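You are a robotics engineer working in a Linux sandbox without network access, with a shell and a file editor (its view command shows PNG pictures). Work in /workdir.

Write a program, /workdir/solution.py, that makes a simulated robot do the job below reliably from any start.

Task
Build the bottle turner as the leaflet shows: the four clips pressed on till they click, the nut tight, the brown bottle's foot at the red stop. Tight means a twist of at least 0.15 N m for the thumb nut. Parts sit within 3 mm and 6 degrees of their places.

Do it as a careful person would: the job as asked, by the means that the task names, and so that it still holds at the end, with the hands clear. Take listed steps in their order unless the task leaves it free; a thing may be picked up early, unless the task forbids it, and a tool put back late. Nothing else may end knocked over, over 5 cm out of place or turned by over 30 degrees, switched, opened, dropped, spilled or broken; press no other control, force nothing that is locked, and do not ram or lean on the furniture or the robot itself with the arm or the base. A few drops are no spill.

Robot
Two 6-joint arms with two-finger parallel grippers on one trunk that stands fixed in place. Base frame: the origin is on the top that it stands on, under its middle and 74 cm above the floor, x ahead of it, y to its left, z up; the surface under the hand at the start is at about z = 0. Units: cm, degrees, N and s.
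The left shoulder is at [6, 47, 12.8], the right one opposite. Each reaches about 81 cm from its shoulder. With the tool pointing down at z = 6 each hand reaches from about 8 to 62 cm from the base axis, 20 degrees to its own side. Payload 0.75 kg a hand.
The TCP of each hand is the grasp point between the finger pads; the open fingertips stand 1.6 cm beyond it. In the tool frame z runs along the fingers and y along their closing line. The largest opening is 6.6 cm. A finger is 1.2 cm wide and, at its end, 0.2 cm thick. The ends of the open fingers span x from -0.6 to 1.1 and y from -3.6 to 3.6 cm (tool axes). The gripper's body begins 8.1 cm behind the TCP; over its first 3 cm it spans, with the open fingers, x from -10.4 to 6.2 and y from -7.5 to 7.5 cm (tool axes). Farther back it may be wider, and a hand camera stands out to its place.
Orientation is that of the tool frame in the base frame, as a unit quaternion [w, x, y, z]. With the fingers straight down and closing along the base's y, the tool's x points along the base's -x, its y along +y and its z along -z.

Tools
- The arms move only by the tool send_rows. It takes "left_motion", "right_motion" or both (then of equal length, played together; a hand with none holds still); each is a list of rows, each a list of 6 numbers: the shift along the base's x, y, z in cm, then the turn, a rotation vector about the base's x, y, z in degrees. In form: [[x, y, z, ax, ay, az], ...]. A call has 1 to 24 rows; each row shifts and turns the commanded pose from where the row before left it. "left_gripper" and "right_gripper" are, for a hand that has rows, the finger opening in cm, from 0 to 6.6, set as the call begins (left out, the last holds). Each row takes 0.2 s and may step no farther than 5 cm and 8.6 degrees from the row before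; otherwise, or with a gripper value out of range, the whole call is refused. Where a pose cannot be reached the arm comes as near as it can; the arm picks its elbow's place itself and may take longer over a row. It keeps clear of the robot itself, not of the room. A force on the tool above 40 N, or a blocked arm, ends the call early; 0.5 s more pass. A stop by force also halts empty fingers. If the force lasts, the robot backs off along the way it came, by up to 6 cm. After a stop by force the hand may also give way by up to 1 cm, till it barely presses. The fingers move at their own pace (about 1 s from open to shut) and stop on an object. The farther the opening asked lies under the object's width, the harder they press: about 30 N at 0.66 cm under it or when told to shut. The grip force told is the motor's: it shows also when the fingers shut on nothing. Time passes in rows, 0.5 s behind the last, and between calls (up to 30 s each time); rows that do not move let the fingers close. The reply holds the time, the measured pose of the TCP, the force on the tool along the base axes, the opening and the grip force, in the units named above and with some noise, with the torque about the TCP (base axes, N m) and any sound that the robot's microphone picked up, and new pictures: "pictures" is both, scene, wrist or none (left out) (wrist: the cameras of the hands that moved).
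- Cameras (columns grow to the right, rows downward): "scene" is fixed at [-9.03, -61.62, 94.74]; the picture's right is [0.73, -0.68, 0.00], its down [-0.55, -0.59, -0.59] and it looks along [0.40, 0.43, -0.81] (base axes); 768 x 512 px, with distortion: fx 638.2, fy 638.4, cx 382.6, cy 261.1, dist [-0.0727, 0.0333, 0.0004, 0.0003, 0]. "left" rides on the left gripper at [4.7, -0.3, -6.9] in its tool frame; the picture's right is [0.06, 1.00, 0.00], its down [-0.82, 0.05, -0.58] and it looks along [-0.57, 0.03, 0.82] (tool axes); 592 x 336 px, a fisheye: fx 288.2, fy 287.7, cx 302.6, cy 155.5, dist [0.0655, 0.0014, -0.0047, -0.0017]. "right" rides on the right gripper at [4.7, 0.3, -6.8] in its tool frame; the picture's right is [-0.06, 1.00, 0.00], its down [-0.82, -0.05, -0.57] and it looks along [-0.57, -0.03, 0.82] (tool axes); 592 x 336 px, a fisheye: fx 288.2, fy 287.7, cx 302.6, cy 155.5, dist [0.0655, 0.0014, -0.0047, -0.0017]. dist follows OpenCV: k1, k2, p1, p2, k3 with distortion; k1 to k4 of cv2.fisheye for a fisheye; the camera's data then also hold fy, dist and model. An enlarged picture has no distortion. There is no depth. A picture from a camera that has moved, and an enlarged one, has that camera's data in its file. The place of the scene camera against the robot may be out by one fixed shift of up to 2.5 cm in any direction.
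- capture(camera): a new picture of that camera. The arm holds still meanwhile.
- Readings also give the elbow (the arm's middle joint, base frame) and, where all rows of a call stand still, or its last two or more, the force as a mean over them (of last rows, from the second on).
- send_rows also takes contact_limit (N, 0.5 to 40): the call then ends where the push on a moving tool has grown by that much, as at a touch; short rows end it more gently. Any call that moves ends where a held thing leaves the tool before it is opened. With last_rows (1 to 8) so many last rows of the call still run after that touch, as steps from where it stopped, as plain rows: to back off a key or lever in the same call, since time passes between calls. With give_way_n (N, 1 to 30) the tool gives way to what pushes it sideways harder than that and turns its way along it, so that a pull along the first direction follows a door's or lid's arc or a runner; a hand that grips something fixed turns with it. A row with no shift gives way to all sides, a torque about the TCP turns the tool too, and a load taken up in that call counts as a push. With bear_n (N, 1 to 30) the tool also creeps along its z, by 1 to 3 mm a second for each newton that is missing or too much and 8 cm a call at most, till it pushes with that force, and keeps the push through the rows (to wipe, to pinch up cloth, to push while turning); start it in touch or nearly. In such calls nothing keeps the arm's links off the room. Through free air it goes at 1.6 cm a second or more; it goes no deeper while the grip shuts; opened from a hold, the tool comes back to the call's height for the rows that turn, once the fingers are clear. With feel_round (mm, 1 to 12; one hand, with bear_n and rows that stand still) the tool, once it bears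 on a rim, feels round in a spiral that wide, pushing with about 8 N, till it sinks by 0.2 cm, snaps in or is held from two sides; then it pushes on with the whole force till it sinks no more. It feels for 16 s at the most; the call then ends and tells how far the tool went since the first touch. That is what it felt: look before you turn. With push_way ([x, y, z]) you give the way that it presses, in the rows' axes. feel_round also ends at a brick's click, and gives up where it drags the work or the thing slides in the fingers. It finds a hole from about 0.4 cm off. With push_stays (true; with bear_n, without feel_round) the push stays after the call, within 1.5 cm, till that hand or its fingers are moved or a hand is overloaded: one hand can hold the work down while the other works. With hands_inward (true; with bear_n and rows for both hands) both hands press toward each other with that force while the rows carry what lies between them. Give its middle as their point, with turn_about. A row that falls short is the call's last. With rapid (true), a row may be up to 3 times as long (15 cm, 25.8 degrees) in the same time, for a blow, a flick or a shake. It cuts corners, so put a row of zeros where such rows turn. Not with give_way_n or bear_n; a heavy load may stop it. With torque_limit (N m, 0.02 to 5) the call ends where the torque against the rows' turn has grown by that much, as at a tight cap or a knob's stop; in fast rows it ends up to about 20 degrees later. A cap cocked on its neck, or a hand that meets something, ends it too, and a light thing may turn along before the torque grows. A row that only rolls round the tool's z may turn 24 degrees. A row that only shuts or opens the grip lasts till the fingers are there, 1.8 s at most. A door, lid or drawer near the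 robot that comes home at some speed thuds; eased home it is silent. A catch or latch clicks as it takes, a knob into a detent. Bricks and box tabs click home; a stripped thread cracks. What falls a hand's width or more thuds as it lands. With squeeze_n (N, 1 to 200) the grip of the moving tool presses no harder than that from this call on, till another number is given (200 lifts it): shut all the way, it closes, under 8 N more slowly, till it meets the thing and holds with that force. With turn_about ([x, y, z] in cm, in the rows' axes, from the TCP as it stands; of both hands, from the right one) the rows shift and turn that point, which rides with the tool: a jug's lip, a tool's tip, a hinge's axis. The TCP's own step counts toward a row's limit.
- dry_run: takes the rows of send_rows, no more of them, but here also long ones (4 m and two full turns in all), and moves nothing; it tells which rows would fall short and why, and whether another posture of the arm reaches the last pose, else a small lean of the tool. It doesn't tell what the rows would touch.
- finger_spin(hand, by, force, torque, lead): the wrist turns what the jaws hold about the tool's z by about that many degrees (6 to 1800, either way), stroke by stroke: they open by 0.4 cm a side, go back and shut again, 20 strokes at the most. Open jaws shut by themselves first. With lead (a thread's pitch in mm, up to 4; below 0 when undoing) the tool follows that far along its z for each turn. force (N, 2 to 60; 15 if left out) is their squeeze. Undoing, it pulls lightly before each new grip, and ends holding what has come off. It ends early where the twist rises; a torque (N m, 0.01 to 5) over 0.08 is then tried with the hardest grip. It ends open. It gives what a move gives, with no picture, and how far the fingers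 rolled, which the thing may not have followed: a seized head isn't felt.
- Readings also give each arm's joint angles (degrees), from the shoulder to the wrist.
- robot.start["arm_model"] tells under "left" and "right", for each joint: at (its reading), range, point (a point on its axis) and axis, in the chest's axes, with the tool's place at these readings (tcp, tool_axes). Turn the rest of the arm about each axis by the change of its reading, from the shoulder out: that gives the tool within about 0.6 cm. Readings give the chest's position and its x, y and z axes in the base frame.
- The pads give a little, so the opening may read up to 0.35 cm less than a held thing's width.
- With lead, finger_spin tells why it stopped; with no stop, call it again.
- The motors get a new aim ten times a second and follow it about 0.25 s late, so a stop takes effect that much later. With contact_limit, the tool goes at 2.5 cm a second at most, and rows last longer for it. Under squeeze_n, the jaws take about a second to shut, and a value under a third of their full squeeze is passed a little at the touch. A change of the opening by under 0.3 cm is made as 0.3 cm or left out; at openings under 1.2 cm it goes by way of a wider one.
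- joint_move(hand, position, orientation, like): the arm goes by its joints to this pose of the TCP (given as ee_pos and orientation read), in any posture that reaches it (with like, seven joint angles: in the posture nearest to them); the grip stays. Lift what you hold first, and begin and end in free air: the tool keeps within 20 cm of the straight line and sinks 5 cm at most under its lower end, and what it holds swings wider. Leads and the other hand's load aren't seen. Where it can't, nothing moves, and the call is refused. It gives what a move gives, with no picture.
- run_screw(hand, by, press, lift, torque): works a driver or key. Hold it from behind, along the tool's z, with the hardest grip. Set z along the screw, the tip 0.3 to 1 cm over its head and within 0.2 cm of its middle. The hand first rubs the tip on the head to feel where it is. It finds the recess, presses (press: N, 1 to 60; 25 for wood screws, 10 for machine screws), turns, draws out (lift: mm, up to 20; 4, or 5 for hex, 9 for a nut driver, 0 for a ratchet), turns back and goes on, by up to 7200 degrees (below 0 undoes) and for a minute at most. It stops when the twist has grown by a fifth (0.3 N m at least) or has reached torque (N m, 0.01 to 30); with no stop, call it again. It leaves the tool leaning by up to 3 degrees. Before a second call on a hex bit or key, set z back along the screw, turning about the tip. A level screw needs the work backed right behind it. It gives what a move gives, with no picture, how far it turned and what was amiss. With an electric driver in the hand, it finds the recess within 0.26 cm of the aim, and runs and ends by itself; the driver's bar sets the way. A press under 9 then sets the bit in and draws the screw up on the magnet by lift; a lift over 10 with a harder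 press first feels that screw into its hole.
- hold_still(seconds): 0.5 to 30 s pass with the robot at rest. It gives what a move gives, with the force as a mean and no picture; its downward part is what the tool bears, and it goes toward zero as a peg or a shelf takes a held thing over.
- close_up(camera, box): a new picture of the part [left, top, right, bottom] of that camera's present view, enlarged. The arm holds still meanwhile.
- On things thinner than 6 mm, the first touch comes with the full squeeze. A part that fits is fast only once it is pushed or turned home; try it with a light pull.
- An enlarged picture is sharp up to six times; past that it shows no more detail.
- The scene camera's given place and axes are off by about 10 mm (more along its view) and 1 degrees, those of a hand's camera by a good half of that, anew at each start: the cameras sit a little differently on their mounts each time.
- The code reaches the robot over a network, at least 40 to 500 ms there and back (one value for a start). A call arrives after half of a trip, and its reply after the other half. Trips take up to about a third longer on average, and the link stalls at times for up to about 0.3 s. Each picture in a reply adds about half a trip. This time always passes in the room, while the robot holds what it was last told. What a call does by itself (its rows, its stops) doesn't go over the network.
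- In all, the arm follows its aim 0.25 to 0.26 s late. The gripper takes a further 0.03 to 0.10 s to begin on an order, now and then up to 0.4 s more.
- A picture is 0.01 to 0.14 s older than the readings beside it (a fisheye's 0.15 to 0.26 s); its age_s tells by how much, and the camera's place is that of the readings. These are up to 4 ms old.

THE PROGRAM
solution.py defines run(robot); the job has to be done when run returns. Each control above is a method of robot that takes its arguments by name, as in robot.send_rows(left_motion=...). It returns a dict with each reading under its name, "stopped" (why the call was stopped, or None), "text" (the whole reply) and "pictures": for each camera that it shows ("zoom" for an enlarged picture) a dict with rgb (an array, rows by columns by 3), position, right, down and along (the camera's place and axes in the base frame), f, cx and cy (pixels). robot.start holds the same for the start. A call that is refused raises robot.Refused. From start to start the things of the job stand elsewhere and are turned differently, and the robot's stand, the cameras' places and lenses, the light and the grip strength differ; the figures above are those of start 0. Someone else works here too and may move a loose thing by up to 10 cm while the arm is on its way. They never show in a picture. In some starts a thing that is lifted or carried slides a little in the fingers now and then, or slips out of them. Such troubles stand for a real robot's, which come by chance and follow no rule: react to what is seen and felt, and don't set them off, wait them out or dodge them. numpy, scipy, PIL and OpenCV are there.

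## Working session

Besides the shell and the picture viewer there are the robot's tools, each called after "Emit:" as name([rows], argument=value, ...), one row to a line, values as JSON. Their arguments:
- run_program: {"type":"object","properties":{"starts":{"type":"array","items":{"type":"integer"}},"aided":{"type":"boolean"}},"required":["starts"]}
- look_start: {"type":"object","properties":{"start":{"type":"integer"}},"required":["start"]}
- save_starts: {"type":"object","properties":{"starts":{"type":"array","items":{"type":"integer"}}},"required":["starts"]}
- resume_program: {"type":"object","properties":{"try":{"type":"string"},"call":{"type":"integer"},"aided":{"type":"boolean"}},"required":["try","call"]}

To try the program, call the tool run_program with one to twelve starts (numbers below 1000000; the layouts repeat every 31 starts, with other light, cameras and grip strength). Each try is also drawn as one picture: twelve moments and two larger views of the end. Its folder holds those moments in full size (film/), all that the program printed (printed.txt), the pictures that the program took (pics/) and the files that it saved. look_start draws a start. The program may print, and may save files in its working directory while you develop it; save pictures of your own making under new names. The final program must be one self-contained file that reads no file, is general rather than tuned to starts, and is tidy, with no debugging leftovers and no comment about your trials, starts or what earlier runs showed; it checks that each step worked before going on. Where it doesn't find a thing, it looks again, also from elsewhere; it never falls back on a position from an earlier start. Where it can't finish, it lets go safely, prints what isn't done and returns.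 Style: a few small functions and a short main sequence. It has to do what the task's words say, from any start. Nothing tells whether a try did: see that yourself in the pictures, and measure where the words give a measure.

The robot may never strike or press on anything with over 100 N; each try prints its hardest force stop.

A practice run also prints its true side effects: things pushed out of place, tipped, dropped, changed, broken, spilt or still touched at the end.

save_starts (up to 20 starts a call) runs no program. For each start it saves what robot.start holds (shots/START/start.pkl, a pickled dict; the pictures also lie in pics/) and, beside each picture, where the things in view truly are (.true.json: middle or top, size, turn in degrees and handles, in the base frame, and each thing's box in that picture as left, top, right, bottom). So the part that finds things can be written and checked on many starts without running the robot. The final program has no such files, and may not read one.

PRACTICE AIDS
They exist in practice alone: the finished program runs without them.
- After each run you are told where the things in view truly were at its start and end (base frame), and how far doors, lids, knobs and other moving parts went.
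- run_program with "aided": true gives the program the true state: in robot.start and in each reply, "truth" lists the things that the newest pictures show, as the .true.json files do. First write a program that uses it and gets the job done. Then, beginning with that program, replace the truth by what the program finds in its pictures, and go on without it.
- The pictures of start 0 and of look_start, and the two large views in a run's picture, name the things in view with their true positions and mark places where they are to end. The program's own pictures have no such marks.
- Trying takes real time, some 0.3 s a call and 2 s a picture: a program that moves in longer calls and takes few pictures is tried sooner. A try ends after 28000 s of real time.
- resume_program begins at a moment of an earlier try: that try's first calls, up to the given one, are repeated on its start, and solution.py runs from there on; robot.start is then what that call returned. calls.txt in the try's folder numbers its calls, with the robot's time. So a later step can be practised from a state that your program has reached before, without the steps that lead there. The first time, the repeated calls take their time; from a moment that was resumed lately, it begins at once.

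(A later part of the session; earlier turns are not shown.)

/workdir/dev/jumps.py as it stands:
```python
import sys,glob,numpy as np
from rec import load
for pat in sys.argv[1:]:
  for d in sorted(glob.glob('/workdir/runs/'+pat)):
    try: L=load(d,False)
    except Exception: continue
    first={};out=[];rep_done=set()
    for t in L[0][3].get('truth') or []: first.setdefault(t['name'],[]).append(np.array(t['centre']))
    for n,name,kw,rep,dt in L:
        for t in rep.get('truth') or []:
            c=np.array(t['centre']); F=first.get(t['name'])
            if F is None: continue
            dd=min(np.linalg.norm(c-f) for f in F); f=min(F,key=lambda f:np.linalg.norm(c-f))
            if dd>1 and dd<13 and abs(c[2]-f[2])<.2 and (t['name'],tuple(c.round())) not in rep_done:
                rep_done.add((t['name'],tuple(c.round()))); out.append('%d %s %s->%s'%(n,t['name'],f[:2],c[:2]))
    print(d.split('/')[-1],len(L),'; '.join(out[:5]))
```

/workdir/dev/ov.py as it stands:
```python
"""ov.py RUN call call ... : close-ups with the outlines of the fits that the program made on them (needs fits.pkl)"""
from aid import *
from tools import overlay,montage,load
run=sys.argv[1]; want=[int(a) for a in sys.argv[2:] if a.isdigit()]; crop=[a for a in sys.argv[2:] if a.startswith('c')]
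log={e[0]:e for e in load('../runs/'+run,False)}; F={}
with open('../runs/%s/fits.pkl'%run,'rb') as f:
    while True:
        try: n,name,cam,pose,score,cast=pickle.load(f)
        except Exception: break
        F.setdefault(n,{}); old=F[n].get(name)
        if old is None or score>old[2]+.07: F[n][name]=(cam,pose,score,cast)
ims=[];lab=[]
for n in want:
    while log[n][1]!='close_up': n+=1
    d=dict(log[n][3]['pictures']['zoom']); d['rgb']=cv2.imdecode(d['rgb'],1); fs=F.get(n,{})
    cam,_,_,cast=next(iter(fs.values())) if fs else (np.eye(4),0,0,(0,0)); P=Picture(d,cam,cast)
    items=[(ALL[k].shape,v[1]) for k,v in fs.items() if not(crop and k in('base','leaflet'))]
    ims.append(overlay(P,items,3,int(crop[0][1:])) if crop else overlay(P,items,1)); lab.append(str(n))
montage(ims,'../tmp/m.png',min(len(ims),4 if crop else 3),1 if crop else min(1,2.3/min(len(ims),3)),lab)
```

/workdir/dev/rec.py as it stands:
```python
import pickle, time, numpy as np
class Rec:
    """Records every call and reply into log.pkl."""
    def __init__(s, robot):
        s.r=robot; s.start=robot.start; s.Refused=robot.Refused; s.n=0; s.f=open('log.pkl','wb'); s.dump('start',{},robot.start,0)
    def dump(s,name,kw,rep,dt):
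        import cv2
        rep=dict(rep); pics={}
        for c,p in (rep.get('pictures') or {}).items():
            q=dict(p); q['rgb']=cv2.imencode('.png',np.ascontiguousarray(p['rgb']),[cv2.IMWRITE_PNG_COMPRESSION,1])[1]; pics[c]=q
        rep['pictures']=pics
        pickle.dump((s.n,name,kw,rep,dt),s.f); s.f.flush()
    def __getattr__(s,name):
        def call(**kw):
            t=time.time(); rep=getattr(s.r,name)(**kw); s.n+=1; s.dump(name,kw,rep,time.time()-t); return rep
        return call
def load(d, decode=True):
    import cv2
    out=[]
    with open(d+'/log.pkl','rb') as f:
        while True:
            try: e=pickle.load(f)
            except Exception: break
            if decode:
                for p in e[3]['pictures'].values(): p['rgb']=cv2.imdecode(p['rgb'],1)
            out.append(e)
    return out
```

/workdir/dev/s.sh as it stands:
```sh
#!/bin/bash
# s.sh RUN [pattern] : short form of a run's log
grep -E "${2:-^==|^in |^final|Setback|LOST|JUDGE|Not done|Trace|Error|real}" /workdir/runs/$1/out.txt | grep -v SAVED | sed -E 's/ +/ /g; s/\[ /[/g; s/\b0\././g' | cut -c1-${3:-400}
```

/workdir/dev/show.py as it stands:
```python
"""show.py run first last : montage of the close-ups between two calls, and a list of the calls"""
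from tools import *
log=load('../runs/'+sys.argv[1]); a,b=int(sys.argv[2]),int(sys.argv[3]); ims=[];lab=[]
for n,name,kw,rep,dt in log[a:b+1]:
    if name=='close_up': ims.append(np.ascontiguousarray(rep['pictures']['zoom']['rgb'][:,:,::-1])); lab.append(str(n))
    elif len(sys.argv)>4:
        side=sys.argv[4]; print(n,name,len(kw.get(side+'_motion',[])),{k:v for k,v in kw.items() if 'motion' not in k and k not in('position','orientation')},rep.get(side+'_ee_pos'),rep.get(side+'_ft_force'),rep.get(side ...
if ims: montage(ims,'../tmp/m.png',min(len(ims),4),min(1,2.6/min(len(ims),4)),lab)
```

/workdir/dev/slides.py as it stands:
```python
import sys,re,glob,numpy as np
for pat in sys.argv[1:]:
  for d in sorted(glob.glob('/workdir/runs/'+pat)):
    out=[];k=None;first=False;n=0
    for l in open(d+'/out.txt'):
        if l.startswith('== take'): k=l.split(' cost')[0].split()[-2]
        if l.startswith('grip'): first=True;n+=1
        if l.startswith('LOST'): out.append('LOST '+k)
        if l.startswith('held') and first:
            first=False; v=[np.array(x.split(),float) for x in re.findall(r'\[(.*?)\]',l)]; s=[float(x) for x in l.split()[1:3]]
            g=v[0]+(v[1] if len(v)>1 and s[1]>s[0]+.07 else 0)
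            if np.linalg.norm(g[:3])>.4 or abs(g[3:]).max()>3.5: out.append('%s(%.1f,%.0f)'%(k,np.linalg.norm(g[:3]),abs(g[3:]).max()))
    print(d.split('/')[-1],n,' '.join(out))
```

Emit:
run_program(starts=[62,70,72,74,76,77,79,80,82,84,86,88], aided=true)

```text
start 62: the program ran to its end; ended at 1369 s after 832 calls; force stops 0; side effects: none; picture: runs/038_start62/film.png
truly, at the start (base frame, cm): turner base middle [36.8, -5.2, 2.3], turned -107.0 degrees; bearing block middle [26.9, 39.8, 2.5], turned -71.0 degrees; bearing block middle [30.4, 29.8, 2.5], turned -123.0 degrees; bearing block middle [19.7, 10.0, 2.5], turned -57.0 degrees; bearing block middle [29.7, 16.4, 2.5], turned -88.0 degrees; roller middle [41.4, 29.0, 2.3], turned -85.0 degrees; roller middle [47.7, 29.5, 2.3], turned -85.0 degrees; small brown bottle middle [51.9, -45.1, 3.7], turned -122.0 degrees; stop peg middle [33.6, -28.7, 4.7], turned 99.0 degrees; hopper post middle [34.6, -35.3, 7.2], turned -81.0 degrees; hopper arm middle [26.0, -39.0, 0.6], turned -164.0 degrees; sand hopper middle [35.9, -43.0, 3.7], turned 99.0 degrees; catch pan middle [19.0, -27.0, 1.5], turned -78.0 degrees; bearing clip middle [17.1, 37.3, 0.7], turned -64.0 degrees; bearing clip middle [23.5, 31.6, 0.7], turned -100.0 degrees; bearing clip middle [17.0, 14.8, 0.7], turned -121.0 degrees
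truly, at the end (base frame, cm): turner base middle [36.8, -5.2, 2.3], turned -107.0 degrees; bearing block middle [36.2, 8.9, 3.7], turned -107.0 degrees; bearing block middle [41.3, 7.4, 3.7], turned -107.0 degrees; bearing block middle [36.4, -8.7, 3.7], turned -107.0 degrees; bearing block middle [31.3, -7.1, 3.7], turned -107.0 degrees; roller middle [38.9, -0.8, 5.4], turned -107.0 degrees; roller middle [33.7, 1.0, 5.4], turned -107.0 degrees; small brown bottle middle [34.9, -4.5, 8.7], turned -106.0 degrees; stop peg middle [38.1, 5.9, 5.4], turned 135.0 degrees; hopper post middle [39.7, -14.3, 7.9], turned -107.0 degrees; hopper arm middle [35.9, -13.0, 13.3], turned -109.0 degrees; sand hopper middle [32.5, -11.9, 14.5], turned 152.0 degrees; catch pan middle [32.0, -14.2, 2.7], turned -107.0 degrees; bearing clip middle [36.5, -8.7, 6.0], turned -107.0 degrees; bearing clip middle [31.3, -7.1, 6.0], turned -106.0 degrees; bearing clip middle [41.3, 7.4, 6.0], turned -106.0 degrees

start 70: the program ran to its end; ended at 1422 s after 827 calls; force stops 0; side effects: none; picture: runs/038_start70/film.png
truly, at the start (base frame, cm): turner base middle [32.2, 4.6, 2.3], turned -73.0 degrees; bearing block middle [19.2, 46.0, 2.5], turned -118.0 degrees; bearing block middle [32.0, 37.9, 2.5], turned -74.0 degrees; bearing block middle [30.1, 32.0, 2.5], turned -100.0 degrees; bearing block middle [33.2, 28.6, 2.5], turned -96.0 degrees; roller middle [39.7, 34.9, 2.3], turned -95.0 degrees; roller middle [46.1, 34.4, 2.3], turned -95.0 degrees; small brown bottle middle [51.2, -32.4, 3.7], turned -84.0 degrees; stop peg middle [34.9, -23.8, 4.7], turned 80.0 degrees; hopper post middle [33.7, -30.4, 7.2], turned -100.0 degrees; hopper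 arm middle [22.5, -26.4, 0.6], turned 168.0 degrees; sand hopper middle [32.4, -38.1, 3.7], turned 80.0 degrees; catch pan middle [13.6, -10.2, 1.5], turned -101.0 degrees; bearing clip middle [31.4, 47.9, 0.7], turned -55.0 degrees; bearing clip middle [23.3, 38.6, 0.7], turned -67.0 degrees; bearing clip middle [21.9, 30.7, 0.7], turned -85.0 degrees
truly, at the end (base frame, cm): turner base middle [32.2, 4.6, 2.3], turned -73.0 degrees; bearing block middle [23.9, 16.1, 3.7], turned -74.0 degrees; bearing block middle [33.8, 1.5, 3.8], turned -73.0 degrees; bearing block middle [28.7, -0.1, 3.7], turned -74.0 degrees; bearing block middle [29.0, 17.6, 3.7], turned -73.0 degrees; roller middle [31.5, 9.5, 5.4], turned -73.0 degrees; roller middle [26.2, 7.9, 5.4], turned -74.0 degrees; small brown bottle middle [30.2, 4.2, 8.6], turned -73.0 degrees; stop peg middle [27.1, 14.6, 5.4], turned 169.0 degrees; hopper post middle [39.6, -1.4, 7.9], turned -73.0 degrees; hopper arm middle [35.8, -2.4, 13.3], turned -75.0 degrees; sand hopper middle [32.2, -3.4, 14.5], turned 127.0 degrees; catch pan middle [33.1, -5.6, 2.7], turned -74.0 degrees; bearing clip middle [28.6, -0.1, 6.0], turned -73.0 degrees; bearing clip middle [34.0, 1.6, 6.1], turned -73.0 degrees; bearing clip middle [29.0, 17.6, 6.0], turned -73.0 degrees

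start 72: the program ran to its end; ended at 1544 s after 902 calls; force stops 0; side effects: none; picture: runs/038_start72/film.png
truly, at the start (base frame, cm): turner base middle [31.4, 7.9, 2.3], turned -97.0 degrees; bearing block middle [31.6, 45.1, 2.5], turned -65.0 degrees; bearing block middle [31.3, 38.5, 2.5], turned -109.0 degrees; bearing block middle [29.9, 31.1, 2.5], turned -97.0 degrees; bearing block middle [32.8, 27.7, 2.5], turned -85.0 degrees; roller middle [40.2, 37.8, 2.3], turned -85.0 degrees; roller middle [46.6, 38.4, 2.3], turned -85.0 degrees; small brown bottle middle [44.3, -31.9, 3.7], turned -103.0 degrees; stop peg middle [33.2, -23.0, 4.7], turned 94.0 degrees; hopper post middle [33.7, -29.7, 7.2], turned -86.0 degrees; hopper arm middle [25.3, -28.4, 0.6], turned -165.0 degrees; sand hopper middle [34.3, -37.5, 3.7], turned 94.0 degrees; catch pan middle [15.4, -12.3, 1.5], turned -67.0 degrees; bearing clip middle [18.3, 38.2, 0.7], turned -115.0 degrees; bearing clip middle [18.6, 28.4, 0.7], turned -89.0 degrees; bearing clip middle [23.4, 35.2, 0.7], turned -105.0 degrees
truly, at the end (base frame, cm): turner base middle [31.4, 7.9, 2.3], turned -97.0 degrees; bearing block middle [26.3, 5.1, 3.7], turned -97.0 degrees; bearing block middle [31.6, 4.4, 3.8], turned -97.0 degrees; bearing block middle [33.7, 21.1, 3.7], turned -97.0 degrees; bearing block middle [28.5, 21.8, 3.7], turned -97.0 degrees; roller middle [32.7, 12.7, 5.4], turned -97.0 degrees; roller middle [27.3, 13.3, 5.4], turned 83.0 degrees; small brown bottle middle [29.5, 8.4, 8.6], turned -97.0 degrees; stop peg middle [30.8, 19.2, 5.4], turned 161.0 degrees; hopper post middle [35.7, -0.5, 7.9], turned -97.0 degrees; hopper arm middle [31.8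, 0.0, 13.3], turned -98.0 degrees; sand hopper middle [28.2, 0.5, 14.5], turned 145.0 degrees; catch pan middle [28.1, -1.7, 2.7], turned -97.0 degrees; bearing clip middle [31.8, 4.4, 6.1], turned 85.0 degrees; bearing clip middle [28.4, 21.8, 6.0], turned -97.0 degrees; bearing clip middle [26.3, 5.1, 6.0], turned -97.0 degrees

start 74: the program ran to its end; ended at 1475 s after 879 calls; force stops 0; side effects: none; picture: runs/038_start74/film.png
truly, at the start (base frame, cm): turner base middle [32.5, 5.6, 2.3], turned -84.0 degrees; bearing block middle [18.1, 34.1, 2.5], turned -77.0 degrees; bearing block middle [18.2, 27.2, 2.5], turned -125.0 degrees; bearing block middle [35.6, 38.2, 2.5], turned -76.0 degrees; bearing block middle [43.9, 25.1, 2.5], turned -78.0 degrees; roller middle [43.8, 39.2, 2.3], turned -88.0 degrees; roller middle [50.2, 39.4, 2.3], turned -88.0 degrees; small brown bottle middle [54.3, -32.3, 3.7], turned -73.0 degrees; stop peg middle [36.4, -22.3, 4.7], turned 79.0 degrees; hopper post middle [35.1, -28.9, 7.2], turned -101.0 degrees; hopper arm middle [26.2, -29.0, 0.6], turned 179.0 degrees; sand hopper middle [33.7, -36.6, 3.7], turned 79.0 degrees; catch pan middle [15.0, -20.4, 1.5], turned -98.0 degrees; bearing clip middle [35.7, 44.9, 0.7], turned -84.0 degrees; bearing clip middle [33.5, 26.3, 0.7], turned -86.0 degrees; bearing clip middle [23.0, 33.0, 0.7], turned -86.0 degrees
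truly, at the end (base frame, cm): turner base middle [32.5, 5.6, 2.3], turned -84.0 degrees; bearing block middle [33.5, 2.2, 3.7], turned -84.0 degrees; bearing block middle [31.7, 19.0, 3.7], turned -84.0 degrees; bearing block middle [28.2, 1.7, 3.7], turned -84.0 degrees; bearing block middle [26.4, 18.4, 3.7], turned -84.0 degrees; roller middle [32.7, 10.6, 5.4], turned -84.0 degrees; roller middle [27.3, 10.0, 5.4], turned 96.0 degrees; small brown bottle middle [30.5, 5.5, 8.7], turned -83.0 degrees; stop peg middle [29.3, 16.4, 5.4], turned 154.0 degrees; hopper post middle [38.7, -1.6, 7.9], turned -84.0 degrees; hopper arm middle [34.8, -2.0, 13.3], turned -85.0 degrees; sand hopper middle [31.2, -2.3, 14.5], turned 116.0 degrees; catch pan middle [31.6, -4.5, 2.7], turned -84.0 degrees; bearing clip middle [33.6, 2.3, 6.0], turned -83.0 degrees; bearing clip middle [31.7, 19.0, 6.0], turned -83.0 degrees; bearing clip middle [28.2, 1.7, 6.0], turned -84.0 degrees

start 76: the program ran to its end; ended at 1615 s after 1170 calls; force stops 0; side effects: none; picture: runs/038_start76/film.png
truly, at the start (base frame, cm): turner base middle [34.2, 4.1, 2.3], turned -115.0 degrees; bearing block middle [18.6, 44.2, 2.5], turned -96.0 degrees; bearing block middle [22.2, 36.6, 2.5], turned -90.0 degrees; bearing block middle [30.3, 36.4, 2.5], turned -59.0 degrees; bearing block middle [31.6, 30.6, 2.5], turned -86.0 degrees; roller middle [39.5, 37.8, 2.3], turned -77.0 degrees; roller middle [45.7, 39.3, 2.3], turned -77.0 degrees; small brown bottle middle [54.2, -32.6, 3.7], turned -92.0 degrees; stop peg middle [35.8, -26.8, 4.7], turned 92.0 degrees; hopper post middle [36.0, -33.5, 7.2], turned -88.0 degrees; hopper arm middle [24.3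, -27.5, 0.6], turned 150.0 degrees; sand hopper middle [36.2, -41.3, 3.7], turned 92.0 degrees; catch pan middle [14.9, -13.4, 1.5], turned -77.0 degrees; bearing clip middle [24.6, 49.5, 0.7], turned -84.0 degrees; bearing clip middle [25.5, 43.6, 0.7], turned -82.0 degrees; bearing clip middle [33.9, 24.7, 0.7], turned -92.0 degrees
truly, at the end (base frame, cm): turner base middle [34.2, 4.1, 2.3], turned -115.0 degrees; bearing block middle [35.7, 18.2, 3.7], turned -115.0 degrees; bearing block middle [28.6, 2.9, 3.7], turned -115.0 degrees; bearing block middle [40.4, 15.9, 3.7], turned -115.0 degrees; bearing block middle [33.3, 0.7, 3.7], turned -115.0 degrees; roller middle [36.8, 8.3, 5.4], turned -115.0 degrees; roller middle [32.1, 10.4, 5.4], turned -115.0 degrees; small brown bottle middle [54.2, -32.6, 3.7], turned -92.0 degrees; stop peg middle [37.0, 14.9, 5.4], turned 180.0 degrees; hopper post middle [36.0, -33.5, 7.2], turned -88.0 degrees; hopper arm middle [24.3, -27.5, 0.6], turned 150.0 degrees; sand hopper middle [36.2, -41.3, 3.7], turned 92.0 degrees; catch pan middle [14.9, -13.4, 1.5], turned -77.0 degrees; bearing clip middle [24.6, 49.5, 0.7], turned -84.0 degrees; bearing clip middle [15.7, -0.4, 0.7], turned -91.0 degrees; bearing clip middle [40.4, 15.9, 6.1], turned -116.0 degrees

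start 77: the program ran to its end; ended at 1654 s after 889 calls; force stops 0; side effects: none; picture: runs/038_start77/film.png
truly, at the start (base frame, cm): turner base middle [36.4, -6.7, 2.3], turned -82.0 degrees; bearing block middle [28.4, 40.0, 2.5], turned -93.0 degrees; bearing block middle [18.3, 17.8, 2.5], turned -101.0 degrees; bearing block middle [28.5, 28.1, 2.5], turned -97.0 degrees; bearing block middle [19.9, 6.8, 2.5], turned -64.0 degrees; roller middle [37.1, 27.5, 2.3], turned -95.0 degrees; roller middle [43.4, 26.9, 2.3], turned -95.0 degrees; small brown bottle middle [45.3, -41.4, 3.7], turned -91.0 degrees; stop peg middle [35.5, -28.6, 4.7], turned 82.0 degrees; hopper post middle [34.5, -35.2, 7.2], turned -98.0 degrees; hopper arm middle [25.0, -46.5, 0.6], turned 156.0 degrees; sand hopper middle [33.4, -42.9, 3.7], turned 82.0 degrees; catch pan middle [17.9, -31.8, 1.5], turned -81.0 degrees; bearing clip middle [14.4, 35.4, 0.7], turned -124.0 degrees; bearing clip middle [27.8, 35.1, 0.7], turned -67.0 degrees; bearing clip middle [19.3, 22.6, 0.7], turned -77.0 degrees
truly, at the end (base frame, cm): turner base middle [36.4, -6.7, 2.3], turned -82.0 degrees; bearing block middle [30.0, 5.9, 3.7], turned -82.0 degrees; bearing block middle [35.2, 6.6, 3.7], turned -82.0 degrees; bearing block middle [32.3, -10.7, 3.7], turned -82.0 degrees; bearing block middle [37.6, -10.0, 3.8], turned -82.0 degrees; roller middle [36.5, -1.8, 5.4], turned -82.0 degrees; roller middle [31.0, -2.3, 5.4], turned -82.0 degrees; small brown bottle middle [34.5, -6.8, 8.7], turned -82.0 degrees; stop peg middle [32.9, 4.0, 5.4], turned 158.0 degrees; hopper post middle [42.8, -13.7, 7.9], turned -82.0 degrees; hopper arm middle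 [38.9, -14.2, 13.3], turned -83.0 degrees; sand hopper middle [35.3, -14.7, 14.5], turned 119.0 degrees; catch pan middle [35.8, -16.8, 2.7], turned -82.0 degrees; bearing clip middle [37.7, -10.0, 6.1], turned -82.0 degrees; bearing clip middle [30.0, 5.9, 6.0], turned -82.0 degrees; bearing clip middle [35.2, 6.6, 6.0], turned -82.0 degrees

start 79: the program ran to its end; ended at 1829 s after 1067 calls; force stops 0; side effects: none; picture: runs/038_start79/film.png
truly, at the start (base frame, cm): turner base middle [33.5, 7.7, 2.3], turned -90.0 degrees; bearing block middle [32.1, 50.1, 2.5], turned -121.0 degrees; bearing block middle [32.8, 42.5, 2.5], turned -119.0 degrees; bearing block middle [30.3, 33.4, 2.5], turned -75.0 degrees; bearing block middle [28.4, 28.5, 2.5], turned -60.0 degrees; roller middle [42.2, 39.3, 2.3], turned -83.0 degrees; roller middle [48.5, 40.1, 2.3], turned -83.0 degrees; small brown bottle middle [48.2, -34.1, 3.7], turned -70.0 degrees; stop peg middle [35.6, -23.3, 4.7], turned 79.0 degrees; hopper post middle [34.4, -29.8, 7.2], turned -101.0 degrees; hopper arm middle [18.3, -32.1, 0.6], turned -175.0 degrees; sand hopper middle [32.9, -37.5, 3.7], turned 79.0 degrees; catch pan middle [13.9, -9.8, 1.5], turned -113.0 degrees; bearing clip middle [31.0, 36.9, 0.7], turned -97.0 degrees; bearing clip middle [19.0, 39.1, 0.7], turned -120.0 degrees; bearing clip middle [18.4, 27.1, 0.7], turned -89.0 degrees
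truly, at the end (base frame, cm): turner base middle [33.5, 7.7, 2.3], turned -90.0 degrees; bearing block middle [28.9, 21.1, 3.7], turned -91.0 degrees; bearing block middle [34.2, 21.1, 3.7], turned -90.0 degrees; bearing block middle [28.7, 4.4, 3.8], turned -91.0 degrees; bearing block middle [34.1, 4.3, 3.7], turned -90.0 degrees; roller middle [34.2, 12.6, 5.4], turned -90.0 degrees; roller middle [28.7, 12.6, 5.4], turned -91.0 degrees; small brown bottle middle [31.4, 7.9, 8.7], turned -90.0 degrees; stop peg middle [31.6, 18.8, 5.4], turned 170.0 degrees; hopper post middle [38.8, -0.1, 7.9], turned -90.0 degrees; hopper arm middle [34.9, -0.1, 13.0], turned -90.0 degrees; sand hopper middle [32.9, -37.5, 3.7], turned 79.0 degrees; catch pan middle [31.4, -2.2, 2.7], turned -90.0 degrees; bearing clip middle [28.6, 4.4, 6.1], turned -91.0 degrees; bearing clip middle [34.1, 4.3, 6.0], turned 90.0 degrees; bearing clip middle [28.9, 21.1, 6.0], turned -91.0 degrees

start 80: the program ran to its end; ended at 1317 s after 690 calls; force stops 1, the hardest at 40 N; side effects: none; picture: runs/038_start80/film.png
truly, at the start (base frame, cm): turner base middle [29.5, 6.2, 2.3], turned -70.0 degrees; bearing block middle [29.7, 49.6, 2.5], turned -115.0 degrees; bearing block middle [28.3, 41.7, 2.5], turned -77.0 degrees; bearing block middle [29.1, 32.7, 2.5], turned -77.0 degrees; bearing block middle [30.7, 26.3, 2.5], turned -81.0 degrees; roller middle [42.8, 35.8, 2.3], turned -58.0 degrees; roller middle [48.2, 39.2, 2.3], turned -58.0 degrees; small brown bottle middle [44.5, -33.0, 3.7], turned -90.0 degrees; stop peg middle [36.2, -22.6, 4.7], turned 83.0 degrees; hopper post middle [35.4, -29.2, 7.2], turned -97.0 degrees; hopper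 arm middle [27.4, -39.4, 0.6], turned -171.0 degrees; sand hopper middle [34.4, -36.9, 3.7], turned 83.0 degrees; catch pan middle [18.5, -19.7, 1.5], turned -84.0 degrees; bearing clip middle [19.0, 34.9, 0.7], turned -94.0 degrees; bearing clip middle [10.9, 26.3, 0.7], turned -95.0 degrees; bearing clip middle [30.5, 35.8, 0.7], turned -89.0 degrees
truly, at the end (base frame, cm): turner base middle [29.5, 6.2, 2.3], turned -70.0 degrees; bearing block middle [25.5, 19.0, 3.7], turned 110.0 degrees; bearing block middle [20.5, 17.2, 3.7], turned -70.0 degrees; bearing block middle [26.3, 1.4, 3.7], turned -70.0 degrees; bearing block middle [31.2, 3.2, 3.7], turned -70.0 degrees; roller middle [28.5, 10.9, 5.4], turned -70.0 degrees; roller middle [23.4, 9.2, 5.4], turned -70.0 degrees; small brown bottle middle [27.6, 5.4, 8.7], turned -70.0 degrees; stop peg middle [23.8, 15.8, 5.4], turned 172.0 degrees; hopper post middle [37.2, 0.7, 7.9], turned -70.0 degrees; hopper arm middle [33.5, -0.7, 13.0], turned -70.0 degrees; sand hopper middle [34.4, -37.0, 3.7], turned 83.0 degrees; catch pan middle [31.0, -3.9, 2.7], turned -70.0 degrees; bearing clip middle [31.3, 3.2, 6.0], turned 111.0 degrees; bearing clip middle [26.3, 1.4, 6.0], turned -69.0 degrees; bearing clip middle [25.5, 19.0, 6.0], turned -69.0 degrees

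start 82: the program ran to its end; ended at 1395 s after 819 calls; force stops 0; side effects: none; picture: runs/038_start82/film.png
truly, at the start (base frame, cm): turner base middle [36.3, 3.9, 2.3], turned -94.0 degrees; bearing block middle [28.3, 50.8, 2.5], turned -114.0 degrees; bearing block middle [19.6, 27.1, 2.5], turned -80.0 degrees; bearing block middle [28.8, 37.7, 2.5], turned -99.0 degrees; bearing block middle [29.1, 24.1, 2.5], turned -84.0 degrees; roller middle [36.4, 34.1, 2.3], turned -89.0 degrees; roller middle [42.8, 34.2, 2.3], turned -89.0 degrees; small brown bottle middle [45.7, -35.7, 3.7], turned -99.0 degrees; stop peg middle [35.0, -25.1, 4.7], turned 80.0 degrees; hopper post middle [33.8, -31.7, 7.2], turned -100.0 degrees; hopper arm middle [24.7, -38.0, 0.6], turned -164.0 degrees; sand hopper middle [32.5, -39.4, 3.7], turned 80.0 degrees; catch pan middle [13.6, -10.2, 1.5], turned -114.0 degrees; bearing clip middle [33.8, 49.5, 0.7], turned -113.0 degrees; bearing clip middle [13.3, 28.0, 0.7], turned -120.0 degrees; bearing clip middle [22.6, 35.2, 0.7], turned -56.0 degrees
truly, at the end (base frame, cm): turner base middle [36.3, 3.9, 2.3], turned -94.0 degrees; bearing block middle [31.3, 0.9, 3.8], turned 85.0 degrees; bearing block middle [36.7, 0.5, 3.8], turned -94.0 degrees; bearing block middle [38.0, 17.2, 3.8], turned -94.0 degrees; bearing block middle [32.7, 17.6, 3.7], turned -95.0 degrees; roller middle [37.5, 8.7, 5.4], turned -94.0 degrees; roller middle [31.9, 9.1, 5.4], turned -95.0 degrees; small brown bottle middle [34.3, 4.1, 8.6], turned -94.0 degrees; stop peg middle [35.1, 15.0, 5.4], turned 164.0 degrees; hopper post middle [41.1, -4.3, 7.9], turned -94.0 degrees; hopper arm middle [37.1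, -3.9, 13.3], turned -96.0 degrees; sand hopper middle [33.5, -3.6, 14.5], turned 127.0 degrees; catch pan middle [33.6, -5.9, 2.7], turned -94.0 degrees; bearing clip middle [38.2, 17.2, 6.1], turned 86.0 degrees; bearing clip middle [31.2, 0.9, 6.1], turned -95.0 degrees; bearing clip middle [36.9, 0.4, 6.1], turned 86.0 degrees

start 84: the program ran to its end; ended at 1663 s after 911 calls; force stops 0; side effects: none; picture: runs/038_start84/film.png
truly, at the start (base frame, cm): turner base middle [34.6, 11.5, 2.3], turned -88.0 degrees; bearing block middle [18.8, 47.1, 2.5], turned -99.0 degrees; bearing block middle [28.4, 46.9, 2.5], turned -107.0 degrees; bearing block middle [23.6, 30.6, 2.5], turned -81.0 degrees; bearing block middle [27.8, 34.1, 2.5], turned -117.0 degrees; roller middle [40.1, 41.9, 2.3], turned -99.0 degrees; roller middle [46.4, 40.9, 2.3], turned -99.0 degrees; small brown bottle middle [48.7, -26.5, 3.7], turned -112.0 degrees; stop peg middle [34.5, -17.9, 4.7], turned 85.0 degrees; hopper post middle [33.9, -24.6, 7.2], turned -95.0 degrees; hopper arm middle [25.0, -26.7, 0.6], turned 171.0 degrees; sand hopper middle [33.2, -32.4, 3.7], turned 85.0 degrees; catch pan middle [21.4, -7.6, 1.5], turned -89.0 degrees; bearing clip middle [23.1, 53.8, 0.7], turned -99.0 degrees; bearing clip middle [30.1, 50.8, 0.7], turned -104.0 degrees; bearing clip middle [21.3, 42.2, 0.7], turned -89.0 degrees
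truly, at the end (base frame, cm): turner base middle [34.6, 11.5, 2.3], turned -88.0 degrees; bearing block middle [29.5, 24.8, 3.7], turned -88.0 degrees; bearing block middle [35.4, 8.1, 3.8], turned -88.0 degrees; bearing block middle [30.0, 8.0, 3.7], turned -88.0 degrees; bearing block middle [34.8, 24.9, 3.7], turned -88.0 degrees; roller middle [35.2, 16.5, 5.4], turned 92.0 degrees; roller middle [29.7, 16.4, 5.4], turned 92.0 degrees; small brown bottle middle [32.6, 11.3, 8.7], turned -88.0 degrees; stop peg middle [32.2, 22.5, 5.4], turned 135.0 degrees; hopper post middle [40.2, 3.9, 7.9], turned -88.0 degrees; hopper arm middle [36.3, 3.8, 13.3], turned -89.0 degrees; sand hopper middle [32.6, 3.7, 14.5], turned 131.0 degrees; catch pan middle [32.9, 1.4, 2.7], turned -88.0 degrees; bearing clip middle [30.0, 8.0, 6.0], turned 92.0 degrees; bearing clip middle [34.8, 24.9, 6.0], turned 92.0 degrees; bearing clip middle [35.5, 8.1, 6.1], turned 91.0 degrees

start 86: the program ran to its end; ended at 1482 s after 785 calls; force stops 0; side effects: none; picture: runs/038_start86/film.png
truly, at the start (base frame, cm): turner base middle [35.2, -3.2, 2.3], turned -78.0 degrees; bearing block middle [28.6, 37.8, 2.5], turned -107.0 degrees; bearing block middle [30.5, 31.9, 2.5], turned -101.0 degrees; bearing block middle [19.5, 25.2, 2.5], turned -70.0 degrees; bearing block middle [17.5, 5.1, 2.5], turned -124.0 degrees; roller middle [41.1, 32.1, 2.3], turned -119.0 degrees; roller middle [46.6, 29.0, 2.3], turned -119.0 degrees; small brown bottle middle [57.9, -40.1, 3.7], turned -54.0 degrees; stop peg middle [34.9, -35.4, 4.7], turned 91.0 degrees; hopper post middle [35.1, -42.1, 7.2], turned -89.0 degrees; hopper arm middle [25.3, -48.7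, 0.6], turned 171.0 degrees; sand hopper middle [35.3, -49.9, 3.7], turned 91.0 degrees; catch pan middle [20.9, -27.8, 1.5], turned -57.0 degrees; bearing clip middle [14.3, 30.6, 0.7], turned -109.0 degrees; bearing clip middle [26.2, 27.8, 0.7], turned -119.0 degrees; bearing clip middle [30.7, 18.5, 0.7], turned -93.0 degrees
truly, at the end (base frame, cm): turner base middle [35.2, -3.2, 2.3], turned -78.0 degrees; bearing block middle [27.8, 8.9, 3.7], turned -78.0 degrees; bearing block middle [31.4, -7.5, 3.7], turned -78.0 degrees; bearing block middle [33.0, 10.0, 3.7], turned -77.0 degrees; bearing block middle [36.6, -6.4, 3.8], turned -78.0 degrees; roller middle [34.9, 1.7, 5.4], turned 103.0 degrees; roller middle [29.6, 0.5, 5.4], turned 102.0 degrees; small brown bottle middle [33.3, -3.5, 8.7], turned -77.0 degrees; stop peg middle [30.9, 7.2, 5.4], turned -180.0 degrees; hopper post middle [42.1, -9.7, 7.9], turned -78.0 degrees; hopper arm middle [38.3, -10.5, 13.3], turned -79.0 degrees; sand hopper middle [34.7, -11.2, 14.5], turned 154.0 degrees; catch pan middle [35.4, -13.3, 2.7], turned -78.0 degrees; bearing clip middle [36.8, -6.4, 6.1], turned 102.0 degrees; bearing clip middle [31.3, -7.5, 6.0], turned -78.0 degrees; bearing clip middle [33.0, 10.0, 6.0], turned -78.0 degrees

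start 88: the program ran to its end; ended at 1389 s after 877 calls; force stops 0; side effects: none; picture: runs/038_start88/film.png
truly, at the start (base frame, cm): turner base middle [36.8, 4.5, 2.3], turned -104.0 degrees; bearing block middle [30.1, 50.4, 2.5], turned -88.0 degrees; bearing block middle [32.0, 43.5, 2.5], turned -92.0 degrees; bearing block middle [32.7, 34.5, 2.5], turned -104.0 degrees; bearing block middle [17.4, 24.7, 2.5], turned -84.0 degrees; roller middle [47.1, 38.0, 2.3], turned -78.0 degrees; roller middle [53.4, 39.4, 2.3], turned -78.0 degrees; small brown bottle middle [50.7, -32.2, 3.7], turned -126.0 degrees; stop peg middle [33.8, -20.7, 4.7], turned 89.0 degrees; hopper post middle [33.7, -27.4, 7.2], turned -91.0 degrees; hopper arm middle [23.2, -32.1, 0.6], turned -146.0 degrees; sand hopper middle [33.6, -35.2, 3.7], turned 89.0 degrees; catch pan middle [18.5, -12.5, 1.5], turned -70.0 degrees; bearing clip middle [23.2, 48.6, 0.7], turned -86.0 degrees; bearing clip middle [15.0, 36.5, 0.7], turned -77.0 degrees; bearing clip middle [12.7, 23.3, 0.7], turned -118.0 degrees
truly, at the end (base frame, cm): turner base middle [36.8, 4.5, 2.3], turned -104.0 degrees; bearing block middle [36.6, 1.1, 3.8], turned -104.0 degrees; bearing block middle [31.4, 2.4, 3.7], turned -104.0 degrees; bearing block middle [40.6, 17.4, 3.7], turned -104.0 degrees; bearing block middle [35.5, 18.7, 3.7], turned -104.0 degrees; roller middle [38.7, 9.2, 5.4], turned -103.0 degrees; roller middle [33.4, 10.5, 5.4], turned -104.0 degrees; small brown bottle middle [34.9, 5.0, 8.7], turned -103.0 degrees; stop peg middle [37.5, 15.7, 5.4], turned 175.0 degrees; hopper post middle [40.1, -4.3, 7.9], turned -104.0 degrees; hopper arm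 middle [36.3, -3.4, 13.3], turned -104.0 degrees; sand hopper middle [32.7, -2.5, 14.5], turned 124.0 degrees; catch pan middle [32.3, -4.7, 2.7], turned -104.0 degrees; bearing clip middle [36.8, 1.1, 6.1], turned -102.0 degrees; bearing clip middle [31.4, 2.4, 6.0], turned 76.0 degrees; bearing clip middle [40.6, 17.4, 6.0], turned -104.0 degrees
```

```bash
cd /workdir; for d in runs/038_*; do s=${d#runs/}; echo "--- $s"; dev/s.sh $s "Setback|LOST|Not done|Trace|Error|set down|While" 100 | uniq -c; grep JUDGE $d/out.txt | tr ';' '\n' | grep -E '!!|bott|hopp|peg' | cut -c1-40 | tr '\n' ';'; echo; done; python3 dev/slides.py '038*' | sed -E 's/clip\(0\.[0-3],[4-7]\)//g'; cd dev; python3 jumps.py '038*' | cut -c1-250
```

```text
--- 038_start62
      1 == set down clip [24. 9. .]
 bott -1,-0,0 y1 t2; peg 0,-0,0 t0; hopp -1,-2,-1 t1;
--- 038_start70
 bott -2,-0,-1 y0 t3; peg -1,0,-0 t0; hopp -1,-3,-1 t1 !!;
--- 038_start72
      1 LOST roller [40.35 37.85 6.49] stopped in row 6 (left hand): the held thing left the tool; the comma
      1 Setback: the roller slipped out of the fingers.
      1 == set down clip [16. 27. .]
 bott -2,1,-1 y0 t3; peg -1,0,-0 t0; arm -0,-3,-1 y-1 t1 !!; hopp -1,-3,-1 t1;
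--- 038_start74
      1 Setback: the bottle didn't stay in its place.
 bott -1,0,0 y1 t4; peg -1,-1,0 t0; hopp -1,-1,-1 t1;
--- 038_start76
      1 Setback: the clip didn't stay in its place.
      1 == set down clip [16. . .]
      1 Setback: the clip didn't go in.
      1 == set down clip [16. . .]
      1 Setback: the clip didn't go in.
      1 == set down clip [16. . .]
      1 Setback: the clip didn't go in.
      1 == set down clip [16. . .]
      1 Setback: the clip didn't go in.
      1 == set down clip [16. . .]
      1 Setback: the clip didn't go in.
      1 == set down clip [16. . .]
      1 Setback: the clip didn't go in.
      1 == set down clip [16. . .]
      1 Setback: the clip didn't go in.
      1 Not done: the clip didn't go in. Still to fit: bottle, hopper, hopper post, hopper arm, thumb nut, c
 bott 249,356,-50 y23 t0 !!; peg 0,-0,0 t0; post 255,120,-7 y27 t0 !!; arm 250,27,-128 y-5 t0 !!; hopp 325,230,-109 t0 !!; pan 140,-81,-12 y38 t0 !!; clip -237,-233,-54 y31 t0 !!; clip 85,-103,-54 y24 t0 !!;
--- 038_start77
      1 Setback: the hand was held up on its way.
      1 == set down clip [16. -9. .]
      1 Setback: the clip needs another grip.
      1 == set down clip [16. 9. .]
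      1 Setback: the fingers missed the thumb nut.
      1 Setback: the thumb nut isn't where it was.
 bott -1,1,0 y0 t3; peg -1,0,0 t0; hopp -0,-2,-1 t1;
--- 038_start79
      1 Setback: the clip isn't where it was.
      1 == set down clip [16. 27. .]
      1 Setback: the thumb nut didn't stay in its place.
      1 Setback: the thumb nut isn't where it was.
      1 Setback: no thumb nut is found within reach.
      1 Setback: the thumb nut isn't where it was.
      2 Setback: no thumb nut is found within reach.
      1 Setback: the thumb nut isn't where it was.
      1 Setback: no thumb nut is found within reach.
      1 Not done: no thumb nut is found within reach. Still to fit: hopper, thumb nut
 bott -2,-1,0 y0 t1; peg -1,1,0 t0; arm 0,-3,-4 y0 t7 !!; hopp 374,14,-109 t0 !!; clip -1,-3,0 y-1 t3 !!;
--- 038_start80
      1 == set down hopper arm [24. -18. .6]
      3 Setback: the hand was held up on its way.
      1 Traceback (most recent call last):
 bott 2,-1,0 y0 t1; peg 0,-1,0 t0; arm 1,-3,-4 y0 t7 !!; hopp 345,-82,-109 t0 !!;
--- 038_start82
      1 Setback: the clip isn't where it was.
      1 == set down clip [24. 36. .]
 bott -0,-0,-1 y0 t1; peg 0,0,0 t0; arm -1,-3,-1 y-2 t1 !!; hopp -1,-3,-1 t1 !!; clip -0,4,0 y0 t4 !!;
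--- 038_start84
      1 == set down clip [24. 36. .]
      1 Setback: the base isn't where it was.
      1 == set down hopper arm [16. -18. .6]
      1 == set down thumb nut [16. -9. .]
 bott 2,-0,0 y0 t3; peg -1,-0,0 t0; hopp -1,-3,-1 t1;
--- 038_start86
 bott -1,1,0 y1 t1; peg -1,-0,0 t0; hopp -1,-2,-1 t1; clip 1,3,0 y0 t4 !!;
--- 038_start88
      1 LOST roller [53.64 39.05 6.44] stopped in row 6 (left hand): the held thing left the tool; the comma
      1 Setback: the roller slipped out of the fingers.
      1 Setback: the clip isn't where it was.
      1 == set down clip [24. 27. .]
      1 Setback: a clip didn't click.
 bott 0,0,0 y1 t4; peg -0,-0,-0 t0; hopp -0,-3,-1 t1 !!;
038_start62 18    clip(0.1,11) 
038_start70 17 block(0.5,5)    
038_start72 19 LOST roller  
038_start74 18   
038_start76 16  clip(0.4,3)
038_start77 20    clip(0.4,5)
038_start79 17   
038_start80 17   
038_start82 18    
038_start84 20    nut(0.3,4)
038_start86 17    
038_start88 19 LOST roller   
038_start62 833 424 bearing clip [17.  14.8]->[24.3  9. ]
038_start70 828 
038_start72 903 493 bearing clip [18.6 28.4]->[15.4 26.9]
038_start74 880 
038_start76 1171 
038_start77 890 
038_start79 1068 357 bearing clip [31.  36.9]->[29.5 44.3]; 422 bearing clip [18.4 27.1]->[15.4 26.9]
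038_start80 690 
038_start82 820 357 bearing clip [22.6 35.2]->[22.7 41.8]; 425 bearing clip [22.6 35.2]->[24.6 36.2]
038_start84 912 410 bearing clip [21.3 42.2]->[23.9 36.1]
038_start86 786 
038_start88 878 335 bearing clip [12.7 23.3]->[19.5 26.9]; 350 bearing clip [12.7 23.3]->[19.4 27. ]; 443 bearing clip [12.7 23.3]->[23.8 27.1]
```

```bash
cd /workdir && f() { sed -E 's/ +/ /g; s/\[ /[/g; s/\b0\././g' | cut -c1-190; }; awk '/== take thumb/{f=1} f' runs/038_start80/out.txt | f | head -70
```

```text
== take thumb nut right cost 1.9 lean 29 2.5 4.1 [19.32 -36.31 . ] 1207.7 646
see 1.00 .86 195 [.27 -.37 -.06 . -.06 2.63]
 settle 1 [-.01 .04 -.03]
see .98 .80 240 [.03 .02 .08 -.08 -.03 .48]
 settle 1 [-.02 .09 -.07]
 settle 1 [-.01 .09 .07]
grip 2.33 [.04 .01 -.1 .19 -.37 .33]
== insert thumb nut effort .3 656
held .66 .65 164 [.1 -.02 -.16 .07 .31 -.17] 
base .91 .92 .06 .09 [-.15 .08 -.06 .03 -.13 .12]
host .96 .83 1026 .04 [.03 -.16 .2 6.41 .25 .46]
 hover [-.07 .01 2.09 .16 -.01 -.14]
held .63 .61 169 [.01 -.01 -.03 .09 -.22 -.07] 
base .93 .91 .08 .08 [.03 -.1 .25 .1 .49 -.12]
host .93 .79 1043 .04 [-.1 -.22 .04 7.14 .03 .47]
 hover [.04 .01 1.29 -.36 .03 .08]
held .63 .68 174 [.02 . -.04 -.03 .46 -.06] [-.11 .5 -.48 -1.4 -2.21 .93]
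base .96 .95 .07 .08 [.02 -.03 .25 .08 .5 -.01]
host .91 .76 964 .04 [-.08 -.23 .07 7.5 -. .27]
 hover [-.04 -.06 .7 .18 .04 . ]
 settle 0 [-.07 .02 -.05]
 sink 0 [.02 -.06 .33 .2 .06 -.06] [13.3, 13.9, 2.9] 
 sink 0 [.02 -.13 -.01 -.22 .01 -.03] [13.6, 14.3, 2.5] 
 sink 0 [. -.07 -.01 -.59 -.27 .01] [13.5, 13.8, 5.5] 
 sink 4 [-. -.07 -.03 -.44 -.2 -.22] [-8.0, -10.3, 1.4] 
held .65 .62 174 [.01 -.01 .01 .27 -.57 -.54] 
base .91 .92 .07 .09 [.02 .06 .14 .06 .2 -.04]
host .87 .74 806 .05 [.09 -.22 .13 7.27 -.2 .11]
in [.01 -.02 -.05 -.7 -.87 .42]
 stroke [.11 -.07 .1 .13 -.48 -60.14] .06 2.33 
base 1.00 1.00 .02 .14 [.03 -.08 . -.03 -.02 .1 ]
host .96 .87 368 .09 [.12 .02 -.11 6.54 .74 -.14]
final .62 .65 202 [-.02 -.05 .07 1.38 -.03 -.12]
== tighten cost .8 lean 24 675
Setback: the hand was held up on its way.
== tighten cost .8 lean 24 678
base .98 .96 .12 .11 [.07 .13 . .02 .1 .09]
host .65 .64 59 .11 [.08 -.23 -.03 1.77 -.29 -2.11]
Setback: the hand was held up on its way.
== tighten cost .8 lean 24 683
base .82 .83 .14 .16 [-.08 .36 -.03 .24 .04 .07]
host .02 .09 69 .13 [-.22 -.01 -.06 1.31 -.07 -1.17]
Setback: the hand was held up on its way.
== tighten cost .8 lean 24 688
Traceback (most recent call last):
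 File "/workdir/dev/drive.py", line 30, in go
 try: core.run(robot)
 ~~~~~~~~^^^^^^^
 File "/workdir/dev/core.py", line 1437, in run
 build(bench)
 ~~~~~^^^^^^^
 File "/workdir/dev/core.py", line 1417, in build
 persist(bench, tighten, arm)
 ~~~~~~~^^^^^^^^^^^^^^^^^^^^^
 File "/workdir/dev/drive.py", line 23, in persist
 r=orig(bench,step,*args); done.append(bench.things.index(r) if isinstance(r,Thing) else None); return r
 File "/workdir/dev/core.py", line 1397, in persist
 return step(bench, *arguments)
 File "/workdir/dev/core.py", line 1360, in tighten
 bench.swing(hand, nut.pose @ seat @ about_z(STROKE) @ plan.grasp @ at(-3), width=3.6)
 ~~~~~~~~~~~^^^^^^^^^^^^^^^^^^^^^^^^^^^^^^^^^^^^^^^^^^^^^^^^^^^^^^^^^^^^^^^^^^^^^^^^^^
 File "/workdir/dev/core.py", line 876, in swing
 hand.pin_command()
 ~~~~~~~~~~~~~~~~^^
 File "/workdir/dev/core.py", line 564, in pin_command
 self.note(self.robot.joint_move(hand=self.side, position=pose[:3, 3].tolist(), orientation=orientation.tolist(),
 ~~~~~~~~~~~~~~~~~~~~~^^^^^^^^^^^^^^^^^^^^^^^^^^^^^^^^^^^^^^^^^^^^^^^^^^^^^^^^^^^^^^^^^^^^^^^^^^^^^^^^^
 File "/workdir/dev/rec.py", line 15, in call
```

```bash
cd /workdir && f() { sed -E 's/ +/ /g; s/\[ /[/g; s/\b0\././g' | cut -c1-190; }; awk '/== take thumb/{f=1} f' runs/038_start79/out.txt | f | head -60
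```

```text
== take thumb nut right cost 1.8 lean 29 2.5 4.1 [25.61 -42.45 . ] 969.1 643
see .94 .75 229 [-.64 .04 -.1 -.08 .07 -3.48]
 settle 1 [-.03 -.05 .02]
see .91 .75 286 [.05 .02 .1 -.02 .12 .13]
 settle 1 [-.1 .08 -.03]
 settle 1 [-.06 .06 -.07]
grip 2.35 [-.03 .03 .1 .07 .33 .05]
== insert thumb nut effort .3 653
held .71 .71 136 [.1 -.03 -.03 -.02 -.52 -.04] 
base .85 .84 .21 .06 [.19 -.09 -.3 -.11 -.3 -.18]
host .93 .82 672 .03 [-.1 -.35 .06 7.53 -.18 .3 ]
 hover [-.08 .1 1.68 .44 .31 -.12]
held .59 .61 192 [-. . -.04 -.07 -.53 -.08] 
base 1.00 .99 .11 .10 [-.07 .07 -.26 -.04 -.29 .04]
host .97 .79 914 .03 [-.03 -.35 .17 7.94 -.4 .14]
 hover [-.01 .1 .86 .4 .31 -.15]
held .60 .61 184 [-.06 .05 .35 -.8 2.64 1.27] 
base .96 .97 .11 .10 [-.01 .03 -.26 -.05 -.3 .02]
host .96 .78 919 .03 [-.04 -.33 .18 7.97 -.79 .07]
 hover [.13 .05 .75 -.15 -.07 .37]
 settle 1 [.02 .03 -.02]
 sink 0 [-.08 -.07 .35 .09 .14 -.04] [-2.1, -.7, 1.8] 
 sink 0 [-.09 -.1 -.06 .08 .17 -.04] [13.1, 14.2, 3.2] 
 sink 0 [-.09 -.15 -.22 -.06 .04 -.29] [12.0, 12.8, 2.3] 
 sink 0 [-.05 -.15 -.26 -.21 -.19 -.27] [12.9, 13.4, 3.9] 
 sink 4 [-.08 -.1 -.26 -.08 -.4 -.32] [-5.2, -5.5, 4.8] 
held .62 .62 188 [. -. .05 -.11 .5 .39] 
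base .95 .97 .12 .10 [-.04 -.01 -.28 -.05 -.32 -. ]
host .99 .80 703 .04 [.04 -.34 .23 8.22 -.65 -.23]
in [.03 -.07 -.35 .08 .13 -.28]
 stroke [.07 -.21 .16 .29 -.35 -60.06] -.03 2.31 
base 1.00 1.00 .03 .11 [.08 -.08 .03 -.1 -.08 .14]
host .86 .86 279 .12 [-.03 -.08 .02 5.17 -. -.34]
final .66 .43 134 [.44 -.26 -.83 -4.21 .38 -.31]
base .83 .87 .28 .07 [.12 .05 -.16 -.23 -.31 -.1 ]
host .93 .82 678 .04 [-.07 -.31 .02 8.04 -.09 -.15]
final .70 .40 105 [.08 -.88 -.51 6.38 .31 -.25]
Setback: the thumb nut didn't stay in its place.
scan 0 left 67.0 [0]
scan 1 left 67.0 [50]
scan 2 left 67.0 [50]
scan 3 right 67.0 [50]
scan 4 left 67.0 [50]
scan 5 right 67.0 [50]
scan 6 left 67.0 [50]
scan 7 right 67.0 [50]
scan 8 left 67.0 [59]
== take thumb nut right cost 1.7 lean 29 2.5 4.1 [47.7 -38.54 . ] 1084.0 710
see .00 .04 231 [.11 -.03 -. -.01 -.02 -.1 ]
Setback: the thumb nut isn't where it was.
scan 0 right 67.0 [0]
scan 1 right 67.0 [0]
scan 2 left 67.0 [0]
scan 3 right 67.0 [0]
scan 4 left 67.0 [0]
scan 5 right 67.0 [0]
scan 6 left 67.0 [0]
scan 7 right 67.0 [0]
scan 8 left 67.0 [55]
scan 9 right 67.0 [55]
```

```bash
cd /workdir && tail -12 runs/038_start80/out.txt | cut -c1-400 | head -8; cd dev; python3 show.py 038_start80 673 690 right | cut -c1-420; python3 ov.py 038_start79 655 659 661 668 672 676
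```

```text
                                    ^^^^^^^^^^^^^^^^^^^^^^^^^^^^^^^^^^^^^^^^^^^^^
  File "/workdir/dev/rec.py", line 15, in call
    t=time.time(); rep=getattr(s.r,name)(**kw); s.n+=1; s.dump(name,kw,rep,time.time()-t); return rep
                       ~~~~~~~~~~~~~~~~~^^^^^^
    return self._answer()
           ~~~~~~~~~~~~^^
673 send_rows 3 {'right_gripper': 3.2300000000000004} [36.91, 0.27, 16.02] [-2.8, -5.7, -4.0] 3.23  
674 send_rows 8 {} [33.96, 0.79, 21.31] [-7.9, -19.8, -7.6] 3.23  
676 joint_move 0 {'hand': 'left', 'like': [16.6, -16.1, 0.0, 103.2, -1.7, 95.0, -1.1]} [33.96, 0.82, 21.35] [-4.5, -14.9, -5.0] 3.23  
677 send_rows 0 {'left_gripper': 3.6} [34.27, 0.6, 21.35] [-3.9, -13.8, -4.1] 3.23  
678 send_rows 0 {'left_gripper': 3.6} [35.8, -0.62, 21.35] [-2.1, -6.4, -2.9] 3.23 stopped in row 4 (left hand): the force on the tool passed its limit at 40 N (the readings are from after the stop) (hand on the other arm); the commanded pose is now the measured one ['left hand out of reach, approached as far as the arm can: row 3 (row 3: the arm would meet the other arm; short by 0.6 cm and 0.0 degrees)']
679 joint_move 0 {'hand': 'left', 'like': [57.2, 25.8, 0.0, 45.6, -24.0, 95.4, 63.8]} [35.8, -0.61, 21.37] [1.5, 1.4, 2.1] 3.23  
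680 send_rows 0 {'left_gripper': 3.6} [35.77, -0.61, 21.34] [1.1, 0.2, -0.2] 3.23  ['left hand out of reach, approached as far as the arm can: row 11 (row 11: the arm would meet the other arm; short by 1.0 cm and 1.0 degrees)']
682 send_rows 0 {} [35.91, -0.8, 21.15] [-3.9, -14.9, -9.1] 3.23  ['left hand out of reach, approached as far as the arm can: row 20 (row 20: the arm would meet the other arm; short by 1.1 cm and 0.0 degrees)']
683 send_rows 0 {} [35.95, -0.79, 21.14] [-2.3, -10.3, -7.0] 3.23  
684 joint_move 0 {'hand': 'left', 'like': [59.8, 13.8, 0.0, 62.1, -24.4, 89.8, 67.5]} [36.0, -0.83, 21.1] [1.3, -1.1, 0.1] 3.23  
685 send_rows 0 {'left_gripper': 3.6} [35.75, -0.61, 21.11] [0.6, 0.9, 0.1] 3.23  ['left hand out of reach, approached as far as the arm can: row 11 (row 11: the arm would meet the other arm; short by 1.1 cm and 1.0 degrees)']
687 send_rows 0 {} [35.73, -0.56, 21.16] [0.7, 1.2, 0.3] 3.23  ['left hand out of reach, approached as far as the arm can: row 21 (row 21: the arm would meet the other arm; short by 0.5 cm and 0.0 degrees)']
688 send_rows 0 {} [35.7, -0.52, 21.18] [1.1, 1.1, -0.4] 3.23  
689 capture 0 {'camera': 'scene'} None None None  
```

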